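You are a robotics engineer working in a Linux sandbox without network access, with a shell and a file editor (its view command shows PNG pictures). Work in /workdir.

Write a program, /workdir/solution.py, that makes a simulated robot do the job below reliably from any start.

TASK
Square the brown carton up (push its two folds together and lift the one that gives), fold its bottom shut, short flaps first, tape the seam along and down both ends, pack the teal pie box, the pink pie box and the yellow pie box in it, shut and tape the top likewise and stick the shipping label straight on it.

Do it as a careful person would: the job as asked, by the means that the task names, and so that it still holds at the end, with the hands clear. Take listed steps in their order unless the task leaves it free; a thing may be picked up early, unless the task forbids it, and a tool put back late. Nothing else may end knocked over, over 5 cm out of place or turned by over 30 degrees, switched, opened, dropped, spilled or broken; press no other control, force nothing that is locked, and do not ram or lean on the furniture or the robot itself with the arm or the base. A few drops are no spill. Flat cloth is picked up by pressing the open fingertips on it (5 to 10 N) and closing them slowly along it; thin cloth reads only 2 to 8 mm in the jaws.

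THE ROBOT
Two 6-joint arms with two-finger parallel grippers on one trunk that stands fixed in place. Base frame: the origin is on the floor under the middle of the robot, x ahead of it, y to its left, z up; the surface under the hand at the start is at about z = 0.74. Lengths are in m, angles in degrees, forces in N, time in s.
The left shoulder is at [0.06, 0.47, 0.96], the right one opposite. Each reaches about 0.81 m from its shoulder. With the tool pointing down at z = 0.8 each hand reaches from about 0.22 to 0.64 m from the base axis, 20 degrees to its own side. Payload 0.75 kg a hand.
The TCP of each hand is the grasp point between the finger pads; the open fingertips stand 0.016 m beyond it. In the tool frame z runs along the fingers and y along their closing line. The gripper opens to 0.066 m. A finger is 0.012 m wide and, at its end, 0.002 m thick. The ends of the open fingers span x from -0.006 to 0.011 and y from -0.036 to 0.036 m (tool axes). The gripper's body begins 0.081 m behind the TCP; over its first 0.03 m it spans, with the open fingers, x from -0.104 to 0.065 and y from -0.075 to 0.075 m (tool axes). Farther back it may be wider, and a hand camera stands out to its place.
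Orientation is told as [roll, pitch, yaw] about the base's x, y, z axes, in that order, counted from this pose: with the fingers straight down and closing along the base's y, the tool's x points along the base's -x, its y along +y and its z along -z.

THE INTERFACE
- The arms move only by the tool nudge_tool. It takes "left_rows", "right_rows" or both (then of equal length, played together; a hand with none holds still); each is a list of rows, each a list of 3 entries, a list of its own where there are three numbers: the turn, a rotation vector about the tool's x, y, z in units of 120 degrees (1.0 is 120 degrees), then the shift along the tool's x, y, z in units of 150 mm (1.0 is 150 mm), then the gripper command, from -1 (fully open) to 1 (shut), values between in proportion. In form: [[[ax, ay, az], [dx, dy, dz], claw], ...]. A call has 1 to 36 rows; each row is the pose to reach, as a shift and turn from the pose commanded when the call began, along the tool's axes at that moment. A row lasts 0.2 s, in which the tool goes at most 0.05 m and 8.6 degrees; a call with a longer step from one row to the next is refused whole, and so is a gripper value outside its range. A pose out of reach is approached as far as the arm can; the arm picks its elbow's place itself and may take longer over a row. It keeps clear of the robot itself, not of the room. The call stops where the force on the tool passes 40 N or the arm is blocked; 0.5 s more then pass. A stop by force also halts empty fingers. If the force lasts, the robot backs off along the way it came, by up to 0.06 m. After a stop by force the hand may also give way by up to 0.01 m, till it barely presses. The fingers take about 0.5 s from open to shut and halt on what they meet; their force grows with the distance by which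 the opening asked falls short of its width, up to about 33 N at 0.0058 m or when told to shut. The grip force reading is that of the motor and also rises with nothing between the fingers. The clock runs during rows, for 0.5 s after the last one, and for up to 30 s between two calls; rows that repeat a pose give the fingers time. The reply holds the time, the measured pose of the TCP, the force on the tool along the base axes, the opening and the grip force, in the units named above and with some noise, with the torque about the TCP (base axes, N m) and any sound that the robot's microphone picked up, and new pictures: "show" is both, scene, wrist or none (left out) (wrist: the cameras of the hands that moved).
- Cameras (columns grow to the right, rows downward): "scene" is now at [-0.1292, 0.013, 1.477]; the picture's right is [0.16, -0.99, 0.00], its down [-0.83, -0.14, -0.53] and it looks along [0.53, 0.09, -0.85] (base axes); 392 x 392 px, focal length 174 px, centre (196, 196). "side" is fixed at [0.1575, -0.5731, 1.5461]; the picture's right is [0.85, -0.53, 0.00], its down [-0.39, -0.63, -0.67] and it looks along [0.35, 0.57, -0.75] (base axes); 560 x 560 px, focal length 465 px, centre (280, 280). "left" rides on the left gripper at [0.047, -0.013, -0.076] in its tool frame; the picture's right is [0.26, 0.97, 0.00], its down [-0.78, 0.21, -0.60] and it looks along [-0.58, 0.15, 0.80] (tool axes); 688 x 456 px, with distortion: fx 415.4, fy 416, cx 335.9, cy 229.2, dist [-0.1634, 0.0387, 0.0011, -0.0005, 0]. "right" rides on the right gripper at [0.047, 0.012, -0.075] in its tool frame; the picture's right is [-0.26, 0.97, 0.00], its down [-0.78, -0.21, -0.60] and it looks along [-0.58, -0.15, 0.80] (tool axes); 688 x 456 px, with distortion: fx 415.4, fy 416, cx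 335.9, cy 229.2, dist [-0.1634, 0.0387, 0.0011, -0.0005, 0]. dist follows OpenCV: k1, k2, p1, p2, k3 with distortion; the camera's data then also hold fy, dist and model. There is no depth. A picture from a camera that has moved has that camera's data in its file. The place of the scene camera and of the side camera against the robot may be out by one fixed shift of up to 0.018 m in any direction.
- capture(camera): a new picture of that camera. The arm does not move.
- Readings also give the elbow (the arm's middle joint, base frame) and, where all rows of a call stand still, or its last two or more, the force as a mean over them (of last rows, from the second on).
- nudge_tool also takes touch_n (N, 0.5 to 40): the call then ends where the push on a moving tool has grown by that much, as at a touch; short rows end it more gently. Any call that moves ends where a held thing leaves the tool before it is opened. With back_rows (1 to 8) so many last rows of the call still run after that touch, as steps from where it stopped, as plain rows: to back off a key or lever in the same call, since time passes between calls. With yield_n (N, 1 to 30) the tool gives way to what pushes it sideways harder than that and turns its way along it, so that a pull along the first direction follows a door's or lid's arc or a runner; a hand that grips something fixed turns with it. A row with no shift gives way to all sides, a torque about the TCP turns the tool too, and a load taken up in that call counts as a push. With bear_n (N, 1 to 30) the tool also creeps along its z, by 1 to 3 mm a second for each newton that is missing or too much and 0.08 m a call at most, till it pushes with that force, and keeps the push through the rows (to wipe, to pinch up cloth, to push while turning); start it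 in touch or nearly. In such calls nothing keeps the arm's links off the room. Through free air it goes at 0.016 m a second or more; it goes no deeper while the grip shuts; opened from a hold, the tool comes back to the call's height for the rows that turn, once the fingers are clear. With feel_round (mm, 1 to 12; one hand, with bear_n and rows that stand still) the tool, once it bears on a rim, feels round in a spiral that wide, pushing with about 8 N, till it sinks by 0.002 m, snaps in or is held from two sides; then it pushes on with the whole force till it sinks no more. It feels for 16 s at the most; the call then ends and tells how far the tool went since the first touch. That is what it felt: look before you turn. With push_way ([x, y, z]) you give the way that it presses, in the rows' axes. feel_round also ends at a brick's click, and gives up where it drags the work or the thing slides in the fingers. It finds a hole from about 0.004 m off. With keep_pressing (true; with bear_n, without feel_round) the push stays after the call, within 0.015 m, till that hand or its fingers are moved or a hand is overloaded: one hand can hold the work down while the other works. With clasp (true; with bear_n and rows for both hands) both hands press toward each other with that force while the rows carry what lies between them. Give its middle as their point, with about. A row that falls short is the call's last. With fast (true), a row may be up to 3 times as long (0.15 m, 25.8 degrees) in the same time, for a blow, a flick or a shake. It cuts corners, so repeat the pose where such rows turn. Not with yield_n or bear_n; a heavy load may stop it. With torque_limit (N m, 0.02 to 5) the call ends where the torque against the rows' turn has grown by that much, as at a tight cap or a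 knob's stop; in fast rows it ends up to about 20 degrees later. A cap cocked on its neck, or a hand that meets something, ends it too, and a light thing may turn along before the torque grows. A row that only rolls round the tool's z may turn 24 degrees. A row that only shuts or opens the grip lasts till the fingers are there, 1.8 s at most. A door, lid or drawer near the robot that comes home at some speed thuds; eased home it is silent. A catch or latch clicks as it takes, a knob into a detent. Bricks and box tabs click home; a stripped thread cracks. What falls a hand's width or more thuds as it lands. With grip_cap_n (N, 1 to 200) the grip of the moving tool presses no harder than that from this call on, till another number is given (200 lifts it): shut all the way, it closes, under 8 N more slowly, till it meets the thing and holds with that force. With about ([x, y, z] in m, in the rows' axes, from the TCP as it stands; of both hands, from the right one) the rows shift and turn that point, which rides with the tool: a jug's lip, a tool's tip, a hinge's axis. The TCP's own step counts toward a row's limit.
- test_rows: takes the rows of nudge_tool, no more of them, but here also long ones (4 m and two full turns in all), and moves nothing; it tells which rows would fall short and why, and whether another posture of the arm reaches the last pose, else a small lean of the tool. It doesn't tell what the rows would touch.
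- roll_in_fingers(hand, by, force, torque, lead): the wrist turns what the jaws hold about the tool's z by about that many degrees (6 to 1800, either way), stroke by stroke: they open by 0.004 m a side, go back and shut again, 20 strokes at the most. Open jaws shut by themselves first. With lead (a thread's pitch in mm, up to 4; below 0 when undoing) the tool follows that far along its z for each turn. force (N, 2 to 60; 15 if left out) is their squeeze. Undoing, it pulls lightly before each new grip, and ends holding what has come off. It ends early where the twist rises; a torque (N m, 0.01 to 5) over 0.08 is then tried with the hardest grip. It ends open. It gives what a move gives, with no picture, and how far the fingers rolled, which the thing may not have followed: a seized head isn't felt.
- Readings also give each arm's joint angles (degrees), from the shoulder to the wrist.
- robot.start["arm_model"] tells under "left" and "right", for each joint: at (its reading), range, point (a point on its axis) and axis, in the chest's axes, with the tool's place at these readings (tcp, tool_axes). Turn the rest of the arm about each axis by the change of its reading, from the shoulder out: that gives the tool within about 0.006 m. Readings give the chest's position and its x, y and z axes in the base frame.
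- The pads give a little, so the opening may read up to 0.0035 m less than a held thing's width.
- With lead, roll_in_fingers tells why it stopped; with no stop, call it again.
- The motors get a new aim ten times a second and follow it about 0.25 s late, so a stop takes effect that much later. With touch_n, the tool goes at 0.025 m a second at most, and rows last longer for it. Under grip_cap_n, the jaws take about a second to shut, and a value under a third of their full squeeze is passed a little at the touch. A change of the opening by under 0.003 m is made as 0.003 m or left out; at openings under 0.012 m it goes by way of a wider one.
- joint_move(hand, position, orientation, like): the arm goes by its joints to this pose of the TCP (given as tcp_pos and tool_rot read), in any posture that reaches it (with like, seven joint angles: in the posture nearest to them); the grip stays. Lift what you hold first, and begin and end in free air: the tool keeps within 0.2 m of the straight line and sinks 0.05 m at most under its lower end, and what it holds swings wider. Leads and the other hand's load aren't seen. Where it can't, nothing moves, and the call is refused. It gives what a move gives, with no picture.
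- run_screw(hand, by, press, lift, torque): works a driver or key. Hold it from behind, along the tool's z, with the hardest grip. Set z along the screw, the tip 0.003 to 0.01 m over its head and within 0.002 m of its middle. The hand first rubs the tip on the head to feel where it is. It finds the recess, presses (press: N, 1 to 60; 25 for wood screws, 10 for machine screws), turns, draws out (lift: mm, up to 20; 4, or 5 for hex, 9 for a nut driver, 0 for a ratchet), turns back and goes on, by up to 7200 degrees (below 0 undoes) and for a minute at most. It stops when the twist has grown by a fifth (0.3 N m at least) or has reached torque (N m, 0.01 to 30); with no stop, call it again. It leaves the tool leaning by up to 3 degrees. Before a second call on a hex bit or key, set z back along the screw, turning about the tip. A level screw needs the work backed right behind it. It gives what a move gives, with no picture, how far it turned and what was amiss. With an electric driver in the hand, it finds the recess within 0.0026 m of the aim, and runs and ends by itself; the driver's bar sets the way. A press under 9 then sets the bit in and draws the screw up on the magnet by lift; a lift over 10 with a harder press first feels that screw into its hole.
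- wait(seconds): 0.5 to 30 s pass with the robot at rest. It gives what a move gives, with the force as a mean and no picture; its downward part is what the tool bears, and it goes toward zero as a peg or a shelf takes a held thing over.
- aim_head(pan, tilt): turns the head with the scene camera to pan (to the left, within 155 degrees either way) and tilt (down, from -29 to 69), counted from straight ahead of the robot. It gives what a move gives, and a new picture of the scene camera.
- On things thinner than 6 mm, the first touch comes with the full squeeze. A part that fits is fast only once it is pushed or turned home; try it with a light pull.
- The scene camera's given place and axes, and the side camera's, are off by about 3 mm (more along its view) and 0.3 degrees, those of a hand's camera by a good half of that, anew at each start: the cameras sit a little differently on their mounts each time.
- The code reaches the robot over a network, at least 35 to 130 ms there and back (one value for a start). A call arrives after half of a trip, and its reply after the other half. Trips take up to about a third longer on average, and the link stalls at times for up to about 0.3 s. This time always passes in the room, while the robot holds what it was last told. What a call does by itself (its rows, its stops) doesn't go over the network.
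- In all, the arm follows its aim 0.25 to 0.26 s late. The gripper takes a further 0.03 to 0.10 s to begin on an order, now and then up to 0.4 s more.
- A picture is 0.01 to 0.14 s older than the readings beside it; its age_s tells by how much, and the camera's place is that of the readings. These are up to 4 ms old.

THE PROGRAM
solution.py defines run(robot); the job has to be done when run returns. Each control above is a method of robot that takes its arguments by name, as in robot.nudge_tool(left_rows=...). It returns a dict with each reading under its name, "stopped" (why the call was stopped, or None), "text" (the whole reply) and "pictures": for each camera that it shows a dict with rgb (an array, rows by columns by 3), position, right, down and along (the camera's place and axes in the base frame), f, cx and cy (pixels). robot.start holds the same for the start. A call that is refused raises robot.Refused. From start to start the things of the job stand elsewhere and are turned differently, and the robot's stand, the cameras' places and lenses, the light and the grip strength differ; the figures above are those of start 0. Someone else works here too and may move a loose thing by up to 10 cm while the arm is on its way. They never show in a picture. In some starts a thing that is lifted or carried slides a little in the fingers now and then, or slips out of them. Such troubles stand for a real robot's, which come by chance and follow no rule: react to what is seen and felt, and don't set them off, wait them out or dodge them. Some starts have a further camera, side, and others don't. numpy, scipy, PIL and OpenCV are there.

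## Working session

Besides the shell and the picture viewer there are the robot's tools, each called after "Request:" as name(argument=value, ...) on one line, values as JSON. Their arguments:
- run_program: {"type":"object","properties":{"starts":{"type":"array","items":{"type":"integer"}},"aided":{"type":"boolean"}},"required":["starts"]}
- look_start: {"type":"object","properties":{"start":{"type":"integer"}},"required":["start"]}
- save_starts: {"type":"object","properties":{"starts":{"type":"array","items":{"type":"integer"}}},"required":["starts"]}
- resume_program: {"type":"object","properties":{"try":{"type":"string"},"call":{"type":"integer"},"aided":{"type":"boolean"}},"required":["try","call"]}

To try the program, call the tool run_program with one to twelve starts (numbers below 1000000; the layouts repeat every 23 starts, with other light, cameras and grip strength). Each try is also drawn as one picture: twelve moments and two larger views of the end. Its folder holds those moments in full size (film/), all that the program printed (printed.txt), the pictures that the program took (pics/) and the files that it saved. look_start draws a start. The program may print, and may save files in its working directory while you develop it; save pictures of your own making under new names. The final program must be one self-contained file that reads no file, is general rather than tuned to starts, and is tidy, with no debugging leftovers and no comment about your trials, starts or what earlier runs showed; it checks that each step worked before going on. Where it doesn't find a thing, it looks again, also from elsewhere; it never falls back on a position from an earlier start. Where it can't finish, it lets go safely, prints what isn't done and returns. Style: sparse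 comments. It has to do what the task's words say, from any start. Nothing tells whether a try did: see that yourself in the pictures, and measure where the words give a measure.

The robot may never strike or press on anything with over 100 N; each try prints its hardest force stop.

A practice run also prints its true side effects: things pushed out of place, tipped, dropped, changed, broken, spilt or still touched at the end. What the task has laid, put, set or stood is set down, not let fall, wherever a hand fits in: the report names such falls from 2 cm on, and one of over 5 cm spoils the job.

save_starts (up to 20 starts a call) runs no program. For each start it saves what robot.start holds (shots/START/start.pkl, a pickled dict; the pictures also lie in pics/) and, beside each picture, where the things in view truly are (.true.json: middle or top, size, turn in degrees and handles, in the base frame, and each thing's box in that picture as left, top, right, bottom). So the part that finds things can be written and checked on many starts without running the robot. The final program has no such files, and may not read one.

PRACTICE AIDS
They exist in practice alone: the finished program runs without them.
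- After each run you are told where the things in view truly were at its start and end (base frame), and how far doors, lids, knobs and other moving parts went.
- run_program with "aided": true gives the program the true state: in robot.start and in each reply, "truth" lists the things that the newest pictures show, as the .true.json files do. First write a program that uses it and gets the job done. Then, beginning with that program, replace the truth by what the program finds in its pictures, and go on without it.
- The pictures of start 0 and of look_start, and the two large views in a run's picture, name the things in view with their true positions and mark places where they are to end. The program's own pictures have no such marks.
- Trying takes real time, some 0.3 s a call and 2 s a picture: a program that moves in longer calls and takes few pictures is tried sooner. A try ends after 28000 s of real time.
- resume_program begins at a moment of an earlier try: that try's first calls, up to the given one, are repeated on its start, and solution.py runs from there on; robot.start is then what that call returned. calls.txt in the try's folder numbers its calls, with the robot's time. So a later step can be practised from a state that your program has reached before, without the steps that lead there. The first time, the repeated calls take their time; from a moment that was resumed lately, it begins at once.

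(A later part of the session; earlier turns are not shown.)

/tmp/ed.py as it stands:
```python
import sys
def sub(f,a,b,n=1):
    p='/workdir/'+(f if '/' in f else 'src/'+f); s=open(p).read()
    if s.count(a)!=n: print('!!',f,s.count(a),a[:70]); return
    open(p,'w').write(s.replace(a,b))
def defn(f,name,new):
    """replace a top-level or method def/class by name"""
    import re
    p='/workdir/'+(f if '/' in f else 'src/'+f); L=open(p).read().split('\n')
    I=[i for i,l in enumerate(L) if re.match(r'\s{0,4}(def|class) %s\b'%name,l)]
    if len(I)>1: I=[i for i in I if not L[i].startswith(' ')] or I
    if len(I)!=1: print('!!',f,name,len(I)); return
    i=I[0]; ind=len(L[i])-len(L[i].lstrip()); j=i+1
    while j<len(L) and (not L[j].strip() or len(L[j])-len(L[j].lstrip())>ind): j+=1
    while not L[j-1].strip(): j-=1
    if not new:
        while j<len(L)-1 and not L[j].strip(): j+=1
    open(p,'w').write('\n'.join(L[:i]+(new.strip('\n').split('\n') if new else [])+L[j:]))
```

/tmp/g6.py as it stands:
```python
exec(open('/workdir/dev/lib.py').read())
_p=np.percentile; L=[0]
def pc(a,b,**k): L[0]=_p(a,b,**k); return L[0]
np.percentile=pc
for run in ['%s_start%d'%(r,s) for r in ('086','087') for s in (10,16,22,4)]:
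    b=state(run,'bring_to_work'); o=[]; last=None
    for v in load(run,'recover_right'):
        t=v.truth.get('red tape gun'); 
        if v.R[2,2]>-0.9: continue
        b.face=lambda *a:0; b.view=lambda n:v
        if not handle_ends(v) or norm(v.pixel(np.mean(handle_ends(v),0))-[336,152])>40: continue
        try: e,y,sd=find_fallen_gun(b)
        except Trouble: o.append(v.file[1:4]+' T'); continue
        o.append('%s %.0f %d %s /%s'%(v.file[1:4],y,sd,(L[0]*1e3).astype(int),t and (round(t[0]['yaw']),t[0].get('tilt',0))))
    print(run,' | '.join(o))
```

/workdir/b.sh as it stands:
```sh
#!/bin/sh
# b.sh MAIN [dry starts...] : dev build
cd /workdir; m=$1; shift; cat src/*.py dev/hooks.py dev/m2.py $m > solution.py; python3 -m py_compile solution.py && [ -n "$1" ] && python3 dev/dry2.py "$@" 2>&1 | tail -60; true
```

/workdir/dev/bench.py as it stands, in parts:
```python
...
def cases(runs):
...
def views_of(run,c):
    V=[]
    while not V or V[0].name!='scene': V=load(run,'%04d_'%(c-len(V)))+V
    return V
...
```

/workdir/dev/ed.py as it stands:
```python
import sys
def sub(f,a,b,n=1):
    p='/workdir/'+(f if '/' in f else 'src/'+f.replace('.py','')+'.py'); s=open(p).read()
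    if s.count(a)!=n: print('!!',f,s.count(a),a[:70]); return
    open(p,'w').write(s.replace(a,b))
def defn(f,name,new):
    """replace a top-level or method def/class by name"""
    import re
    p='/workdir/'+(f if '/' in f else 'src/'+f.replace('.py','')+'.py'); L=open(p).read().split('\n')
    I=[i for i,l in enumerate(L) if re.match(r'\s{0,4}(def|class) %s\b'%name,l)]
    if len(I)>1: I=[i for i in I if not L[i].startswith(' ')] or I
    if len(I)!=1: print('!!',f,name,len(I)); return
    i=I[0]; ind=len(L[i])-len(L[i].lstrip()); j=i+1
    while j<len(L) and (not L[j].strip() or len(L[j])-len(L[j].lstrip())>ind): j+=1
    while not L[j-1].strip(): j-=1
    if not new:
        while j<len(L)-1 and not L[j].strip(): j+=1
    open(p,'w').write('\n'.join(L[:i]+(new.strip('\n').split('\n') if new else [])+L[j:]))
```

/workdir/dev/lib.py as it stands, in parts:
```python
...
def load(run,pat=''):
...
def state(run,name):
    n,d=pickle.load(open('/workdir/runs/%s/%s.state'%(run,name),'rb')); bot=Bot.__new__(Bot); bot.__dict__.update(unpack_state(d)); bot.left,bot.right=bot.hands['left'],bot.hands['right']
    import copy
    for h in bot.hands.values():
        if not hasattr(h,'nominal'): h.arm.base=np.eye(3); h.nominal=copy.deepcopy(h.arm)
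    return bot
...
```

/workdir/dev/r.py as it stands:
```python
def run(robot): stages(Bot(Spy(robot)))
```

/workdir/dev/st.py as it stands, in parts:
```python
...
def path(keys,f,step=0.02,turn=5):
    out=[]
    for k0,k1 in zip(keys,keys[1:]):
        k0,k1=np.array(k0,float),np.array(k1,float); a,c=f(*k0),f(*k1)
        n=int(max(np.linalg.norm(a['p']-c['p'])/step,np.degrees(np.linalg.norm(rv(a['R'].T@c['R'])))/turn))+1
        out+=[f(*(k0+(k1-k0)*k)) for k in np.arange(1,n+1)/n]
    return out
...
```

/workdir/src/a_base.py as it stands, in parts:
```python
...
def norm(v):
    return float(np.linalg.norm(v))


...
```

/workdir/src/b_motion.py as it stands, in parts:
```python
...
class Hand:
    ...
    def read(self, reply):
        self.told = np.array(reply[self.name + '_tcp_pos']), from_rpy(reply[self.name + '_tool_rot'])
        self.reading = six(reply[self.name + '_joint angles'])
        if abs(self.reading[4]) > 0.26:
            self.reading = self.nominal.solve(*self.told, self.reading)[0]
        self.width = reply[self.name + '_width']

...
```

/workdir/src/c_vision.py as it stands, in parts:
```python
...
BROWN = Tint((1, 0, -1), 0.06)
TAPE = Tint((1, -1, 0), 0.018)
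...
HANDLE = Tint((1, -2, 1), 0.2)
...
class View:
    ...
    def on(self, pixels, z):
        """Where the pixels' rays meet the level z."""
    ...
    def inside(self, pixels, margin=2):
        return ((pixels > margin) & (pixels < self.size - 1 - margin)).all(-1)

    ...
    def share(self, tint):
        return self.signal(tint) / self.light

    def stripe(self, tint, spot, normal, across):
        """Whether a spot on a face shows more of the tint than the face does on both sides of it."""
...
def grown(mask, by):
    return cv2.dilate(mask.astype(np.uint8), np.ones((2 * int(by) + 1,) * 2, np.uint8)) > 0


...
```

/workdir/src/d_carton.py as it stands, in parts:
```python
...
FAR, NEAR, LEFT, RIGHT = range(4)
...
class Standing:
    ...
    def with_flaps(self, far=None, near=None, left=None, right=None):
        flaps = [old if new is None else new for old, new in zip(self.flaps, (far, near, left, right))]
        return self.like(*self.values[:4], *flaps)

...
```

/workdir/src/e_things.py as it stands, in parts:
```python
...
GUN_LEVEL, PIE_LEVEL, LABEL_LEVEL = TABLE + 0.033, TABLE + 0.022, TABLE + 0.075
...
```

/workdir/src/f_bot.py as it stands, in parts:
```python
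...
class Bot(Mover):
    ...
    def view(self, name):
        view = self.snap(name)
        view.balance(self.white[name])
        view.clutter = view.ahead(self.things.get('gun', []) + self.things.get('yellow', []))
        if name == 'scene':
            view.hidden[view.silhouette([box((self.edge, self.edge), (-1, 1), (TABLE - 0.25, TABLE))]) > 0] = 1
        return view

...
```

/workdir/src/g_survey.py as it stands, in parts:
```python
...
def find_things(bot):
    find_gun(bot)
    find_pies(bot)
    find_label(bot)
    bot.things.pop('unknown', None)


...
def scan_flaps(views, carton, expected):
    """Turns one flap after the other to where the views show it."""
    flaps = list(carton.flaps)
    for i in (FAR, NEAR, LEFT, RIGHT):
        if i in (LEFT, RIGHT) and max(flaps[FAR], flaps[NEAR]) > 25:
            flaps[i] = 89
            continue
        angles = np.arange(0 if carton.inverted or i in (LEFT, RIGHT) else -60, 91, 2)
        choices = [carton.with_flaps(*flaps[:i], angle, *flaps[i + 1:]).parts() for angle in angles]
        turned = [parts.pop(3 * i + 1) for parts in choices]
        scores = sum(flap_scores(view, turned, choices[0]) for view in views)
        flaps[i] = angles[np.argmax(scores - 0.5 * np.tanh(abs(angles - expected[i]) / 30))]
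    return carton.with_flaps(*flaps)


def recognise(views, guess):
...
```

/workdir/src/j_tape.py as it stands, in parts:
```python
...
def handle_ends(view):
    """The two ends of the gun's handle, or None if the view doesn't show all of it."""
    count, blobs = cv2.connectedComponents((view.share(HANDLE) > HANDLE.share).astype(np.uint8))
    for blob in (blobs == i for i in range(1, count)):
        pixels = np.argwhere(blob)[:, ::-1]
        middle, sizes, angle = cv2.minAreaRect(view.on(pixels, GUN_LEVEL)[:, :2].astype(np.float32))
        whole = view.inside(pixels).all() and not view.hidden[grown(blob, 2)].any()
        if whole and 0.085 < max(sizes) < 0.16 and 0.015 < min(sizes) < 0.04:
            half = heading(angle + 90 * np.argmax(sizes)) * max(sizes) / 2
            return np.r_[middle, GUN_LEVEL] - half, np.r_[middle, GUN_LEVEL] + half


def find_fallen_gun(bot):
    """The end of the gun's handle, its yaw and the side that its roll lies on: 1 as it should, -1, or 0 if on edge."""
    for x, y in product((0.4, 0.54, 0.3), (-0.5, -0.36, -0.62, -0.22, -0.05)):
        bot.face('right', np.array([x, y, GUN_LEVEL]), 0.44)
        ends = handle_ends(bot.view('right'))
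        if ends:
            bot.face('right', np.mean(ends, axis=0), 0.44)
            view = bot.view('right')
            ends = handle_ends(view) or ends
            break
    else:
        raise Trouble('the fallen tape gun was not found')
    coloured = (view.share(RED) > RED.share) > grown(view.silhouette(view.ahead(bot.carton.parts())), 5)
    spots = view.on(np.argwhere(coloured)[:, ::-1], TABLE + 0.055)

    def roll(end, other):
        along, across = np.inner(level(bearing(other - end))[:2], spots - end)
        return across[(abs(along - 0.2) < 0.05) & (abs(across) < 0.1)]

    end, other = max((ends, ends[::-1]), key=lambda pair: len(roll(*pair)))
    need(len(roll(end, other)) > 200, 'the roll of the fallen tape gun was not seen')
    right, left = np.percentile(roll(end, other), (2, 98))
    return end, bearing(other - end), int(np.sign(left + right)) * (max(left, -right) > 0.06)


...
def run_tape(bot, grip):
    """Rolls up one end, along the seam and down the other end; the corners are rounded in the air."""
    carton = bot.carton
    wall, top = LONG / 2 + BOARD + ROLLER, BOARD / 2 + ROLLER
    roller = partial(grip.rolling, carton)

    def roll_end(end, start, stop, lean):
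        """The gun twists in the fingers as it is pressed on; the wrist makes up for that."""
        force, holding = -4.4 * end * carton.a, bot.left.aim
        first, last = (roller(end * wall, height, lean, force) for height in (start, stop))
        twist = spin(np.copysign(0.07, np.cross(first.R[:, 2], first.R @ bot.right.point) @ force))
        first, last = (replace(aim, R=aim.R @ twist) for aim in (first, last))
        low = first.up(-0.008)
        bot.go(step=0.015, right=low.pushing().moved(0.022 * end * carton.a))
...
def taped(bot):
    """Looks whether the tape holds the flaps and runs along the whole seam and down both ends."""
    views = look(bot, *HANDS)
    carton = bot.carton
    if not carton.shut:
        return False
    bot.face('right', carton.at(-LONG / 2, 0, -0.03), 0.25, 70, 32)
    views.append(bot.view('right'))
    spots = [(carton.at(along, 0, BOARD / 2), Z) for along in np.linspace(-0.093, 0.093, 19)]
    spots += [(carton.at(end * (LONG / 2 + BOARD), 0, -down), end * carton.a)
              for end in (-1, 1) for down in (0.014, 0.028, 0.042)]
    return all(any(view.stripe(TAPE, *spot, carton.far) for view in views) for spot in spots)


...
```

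View /tmp/m.png

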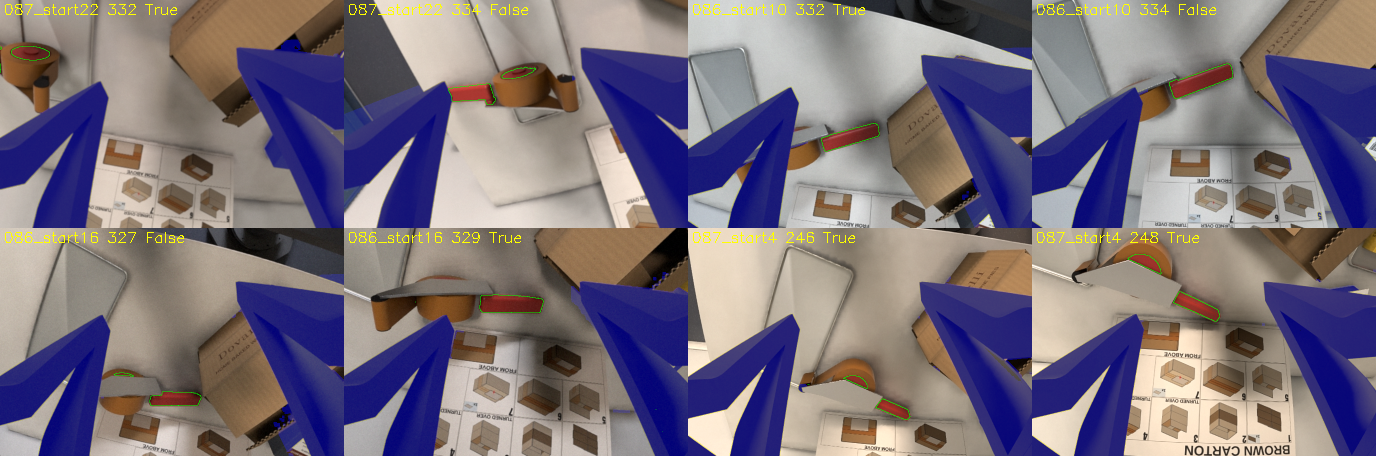

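```bash
cd /workdir && cat > /tmp/e.py <<'EOF'
exec(open('/workdir/dev/ed.py').read())
sub('j_tape','''        middle, sizes, angle = cv2.minAreaRect(view.on(pixels, GUN_LEVEL)[:, :2].astype(np.float32))
        whole = view.inside(pixels).all() and not view.hidden[grown(blob, 2)].any()
        if whole and 0.085 < max(sizes) < 0.16 and 0.015 < min(sizes) < 0.04:
''','''        hull = cv2.convexHull(view.on(pixels, GUN_LEVEL)[:, :2].astype(np.float32))
        middle, sizes, angle = cv2.minAreaRect(hull)
        whole = view.inside(pixels).all() and not view.hidden[grown(blob, 2)].any()
        if whole and 0.085 < max(sizes) < 0.2 and 0.015 < min(sizes) < 0.05 and cv2.contourArea(hull) > 0.84 * np.prod(sizes):
''')
sub('j_tape','''            ends = handle_ends(view) or ends
            break
''','''            ends = handle_ends(view)
        if ends:
            break
''')
EOF
python3 /tmp/e.py; sed -i 's/ or norm(v.pixel(np.mean(handle_ends(v),0))-\[336,152\])>40/ or norm(v.pixel(np.mean(handle_ends(v),0))-[336,152])>60/' /tmp/g6.py; python3 /tmp/g6.py | cut -c1-330; grep -h -o "TROUBLE [a-z_0-9]* [a-zA-Z :]*" runs/0[78]*/log.txt | grep -v -E "recover|dropped" | sort | uniq -c | sort -rn | head -30
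```

```text
086_start10 295 101 -1 [-77 -31] /(102, 177) | 296 101 -1 [-77 -31] /(102, 177) | 311 -1 1 [-19  74] /(0, 1) | 312 -1 1 [-19  74] /(0, 1)
086_start16 306 -50 1 [-19  75] /(-50, 11) | 307 -50 1 [-19  74] /(-50, 11)
086_start22 272 61 -1 [-73  25] /(61, 180) | 273 61 -1 [-73  25] /(61, 180) | 355 -14 1 [-21  73] /(-15, 1) | 356 -14 1 [-19  73] /(-15, 1)
086_start4 
087_start10 310 1 1 [-18  76] /(1, 0) | 312 1 1 [-19  75] /(1, 0) | 326 2 1 [-19  74] /(2, 0) | 379 27 1 [-23  70] /(28, 5) | 381 27 1 [-20  74] /(28, 5) | 396 1 1 [-19  74] /(1, 0) | 465 1 1 [-19  74] /(1, 0)
087_start16 291 -17 1 [-18  75] /(-17, 0) | 293 -17 1 [-19  74] /(-17, 0) | 345 -21 1 [-19  75] /(-21, 0) | 347 -21 1 [-20  73] /(-21, 0) | 415 -21 1 [-19  75] /(-22, 0) | 417 -21 1 [-21  73] /(-22, 0)
087_start22 
087_start4 
     21 TROUBLE shut_tape the tape is not complete 
     15 TROUBLE square_up a move was stopped: stopped in row 
     15 TROUBLE a move was refused: it found no way there
      8 TROUBLE the tape gun was not found
      7 TROUBLE shut_tape2 a move was stopped: stopped in row 
      7 TROUBLE shut_tape a move was refused: it found no way there
      7 TROUBLE pack_pies the teal pie box was not seen from close by 
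      6 TROUBLE square_up the carton was not recognised 
      6 TROUBLE shut_tape2 the tape is not complete 
      5 TROUBLE square_up the left hand cannot reach its place 
      5 TROUBLE square_up a hand met something on its way 
      5 TROUBLE shut_tape a move was stopped: stopped in row 
      5 TROUBLE bring_to_work the right hand cannot reach its place 
      5 TROUBLE a move was stopped: stopped in row 
      4 TROUBLE pack_pies the carton was not recognised 
      4 TROUBLE open_for_packing a move was stopped: stopped in row 
      4 TROUBLE open_for_packing a hand met something on its way 
      3 TROUBLE the right hand cannot reach its place
      3 TROUBLE shut_tape2 the tape gun was not found 
      3 TROUBLE shut_tape2 the right hand cannot reach its place 
      3 TROUBLE shut_tape the tape gun was not seen from close by 
      3 TROUBLE shut_tape the tape gun sits badly in the fingers 
      3 TROUBLE open_for_packing the teal pie box was not seen from close by 
      3 TROUBLE open_for_packing the teal pie box was not found 
      3 TROUBLE open_for_packing the carton has been moved 
      2 TROUBLE stick_label the label was not found 
      2 TROUBLE bottom_shorts a short flap did not stay folded 
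      2 TROUBLE bottom_shorts a hand met something on its way 
      1 TROUBLE turn_over the fingers missed the flap 
      1 TROUBLE stick_label the carton has been moved 
```

```bash
cd /workdir && cat > /tmp/q.py <<'EOF'
exec(open('/workdir/dev/lib.py').read())
for run,cs in (('087_start22',(332,334)),('086_start10',(332,334,355)),('086_start16',(327,329)),('087_start4',(246,248)),('087_start10',(290,450)),('087_start16',(279,403))):
    b=state(run,'bring_to_work')
    for c in cs:
        for view in load(run,'%04d_'%c):
            count, blobs = cv2.connectedComponents(grown(~grown(view.share(HANDLE) < HANDLE.share,3),3).astype(np.uint8))
            for blob in (blobs == i for i in range(1, count)):
                pixels = np.argwhere(blob)[:, ::-1]
                hull = cv2.convexHull(view.on(pixels, GUN_LEVEL)[:, :2].astype(np.float32))
                middle, sizes, angle = cv2.minAreaRect(hull)
                whole = view.inside(pixels).all() and not view.hidden[grown(blob, 2)].any()
                if max(sizes)>.05: print(run,c,np.round(sizes,3),whole,round(cv2.contourArea(hull)/np.prod(sizes),2))
            if handle_ends(view):
                b.face=lambda *a:0; b.view=lambda n:view
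                try: print('   ',find_fallen_gun(b)[1:])
                except Trouble as e: print('   ',e)
EOF
python3 /tmp/q.py
```

```text
087_start22 332 [0.031 0.092] True 0.79
087_start22 334 [0.066 0.02 ] True 0.76
087_start22 334 [0.1  0.05] False 0.81
086_start10 332 [0.039 0.138] True 0.91
    (-57.55217361450195, np.int64(0))
086_start10 334 [0.04  0.132] True 0.89
    (-63.93313026428221, np.int64(0))
086_start10 355 [0.04  0.132] True 0.88
    (-64.82682037353517, np.int64(0))
086_start16 327 [0.042 0.125] True 0.89
    (-74.8108139038086, np.int64(-1))
086_start16 329 [0.038 0.126] True 0.92
    (-82.9549336433411, np.int64(1))
087_start4 246 [0.06  0.024] True 0.75
087_start4 246 [0.099 0.036] True 0.9
    (-112.72766876220707, np.int64(-1))
087_start4 248 [0.063 0.024] True 0.75
087_start4 248 [0.106 0.031] True 0.94
    (-112.65063476562499, np.int64(-1))
087_start10 290 [0.026 0.12 ] True 0.94
    (98.51866436004642, np.int64(-1))
087_start10 450 [0.021 0.06 ] False 0.73
087_start10 450 [0.023 0.112] True 0.92
    (115.16789627075195, np.int64(-1))
087_start16 279 [0.036 0.136] True 0.86
087_start16 279 [0.069 0.078] True 0.79
    (-48.8642349243164, np.int64(1))
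087_start16 403 [0.033 0.134] True 0.87
087_start16 403 [0.076 0.077] False 0.8
    (-60.0287857055664, np.int64(1))
```

```bash
cd /workdir && cat > /tmp/e.py <<'EOF'
exec(open('/workdir/dev/ed.py').read())
sub('j_tape',"cv2.connectedComponents((view.share(HANDLE) > HANDLE.share).astype(np.uint8))","cv2.connectedComponents(grown(~grown(view.share(HANDLE) < HANDLE.share, 3), 3).astype(np.uint8))")
sub('j_tape',"> 0.84 * np.prod","> 0.83 * np.prod")
sub('g_survey',"0.5 * np.tanh(abs(angles - expected[i]) / 30)","(1.2 if expected[i] > 85 else 0.5) * np.tanh(abs(angles - expected[i]) / 30)")
EOF
python3 /tmp/e.py
cat > /tmp/q.py <<'EOF'
__name__='x'; exec(open('/workdir/dev/bench.py').read())
# shut expected, but truly open (or the reverse)
runs=[os.path.basename(d) for d in sorted(glob.glob('/workdir/runs/0[78]*')) if os.path.exists(d+'/find_things.state')]
n=0
for run,c,tag,g,t in cases(runs):
    if len(t)==8 and np.nanmax(abs(t[4:6]-g.values[4:6]))>15 and norm(t[:2]-g.values[:2])<.04:
        s,C=recognise(views_of(run,c),g); n+=1
        if np.nanmax(abs(t[4:6]-C.values[4:6]))>7: print(run,c,tag,'%.2f'%s,g.values[4:6],np.round(C.values[4:6]),t[4:6])
print(n)
EOF
OMP_NUM_THREADS=1 python3 /tmp/q.py 2>&1 | sed 's/np.float64//g' | tail -12; echo 'def run(robot): stages(Bot(Spy(robot)), troubles=6)' > dev/r.py; ./b.sh dev/r.py 3 16
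```

```text
072_start9 269 shut_tape 0.78 ((92.0), (88.0)) [53. 74.] [53. 53.]
072_start9 336 shut_tape 0.76 ((92.0), (87.0)) [54 74] [53. 53.]
076_start19 366 bring_to_work 0.64 ((90.0), (68.0)) [90 46] [90. 90.]
077_start17 714 stick_label 0.55 ((70.0), (90.0)) [70 90] [90. 90.]
086_start16 283 shut_tape 0.71 ((88.0), (90.0)) [72 54] [53. 53.]
087_start4 242 shut_tape 0.63 ((88.0), (90.0)) [54. 63.] [53. 53.]
38
The carton is packed, taped and labelled.
3 c641 T/calibrati:1134 relbow 29 | calibrati:1135 relbow 29 | T/look:1280 lelbow 29 | T/hold_flap:1724 lelbow 25 | hold_flap:1725 lelbow 31 | take_gun:1847 r:gun -11 | take_pie:2226 l:teal -16 l:pink -16 l:yellow -16 | take_gun:1847b r:gun -11 | take_labe:2346 l:feeder -6 | take_labe:2348 l:feeder -2 | T/press_lab:2361 relbow 32
The carton is packed, taped and labelled.
16 c640 T/calibrati:1134 lelbow 23 | calibrati:1135 lelbow 23 | T/look:1280 lelbow 30 | T/hold_flap:1724 lelbow 25 | hold_flap:1725 lelbow 31 | take_gun:1847 r:gun -11 | take_pie:2226 l:teal -16 l:pink -16 l:yellow -16 | take_gun:1847b r:gun -11 | take_labe:2346 l:feeder -6 | take_labe:2348 l:feeder -2 | T/press_lab:2361 relbow 32
```

```bash
cd /workdir && cat > /tmp/e.py <<'EOF'
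exec(open('/workdir/dev/ed.py').read())
sub('g_survey',"(1.2 if expected[i] > 85 else 0.5) * np.tanh","0.5 * np.tanh")
sub('j_tape','''    carton = bot.carton
    if not carton.shut:
        return False
    bot.face''','''    carton = bot.carton
    if max(carton.flaps[FAR], carton.flaps[NEAR]) < 75:
        return False
    bot.face''')
sub('j_tape','''    return all(any(view.stripe(TAPE, *spot, carton.far) for view in views) for spot in spots)
''','''    if not all(any(view.stripe(TAPE, *spot, carton.far) for view in views) for spot in spots):
        return False
    bot.carton = carton.with_flaps(90, 90, 90, 90)
    return True
''')
EOF
python3 /tmp/e.py; ./b.sh dev/r.py
```

```text
(no output)
```

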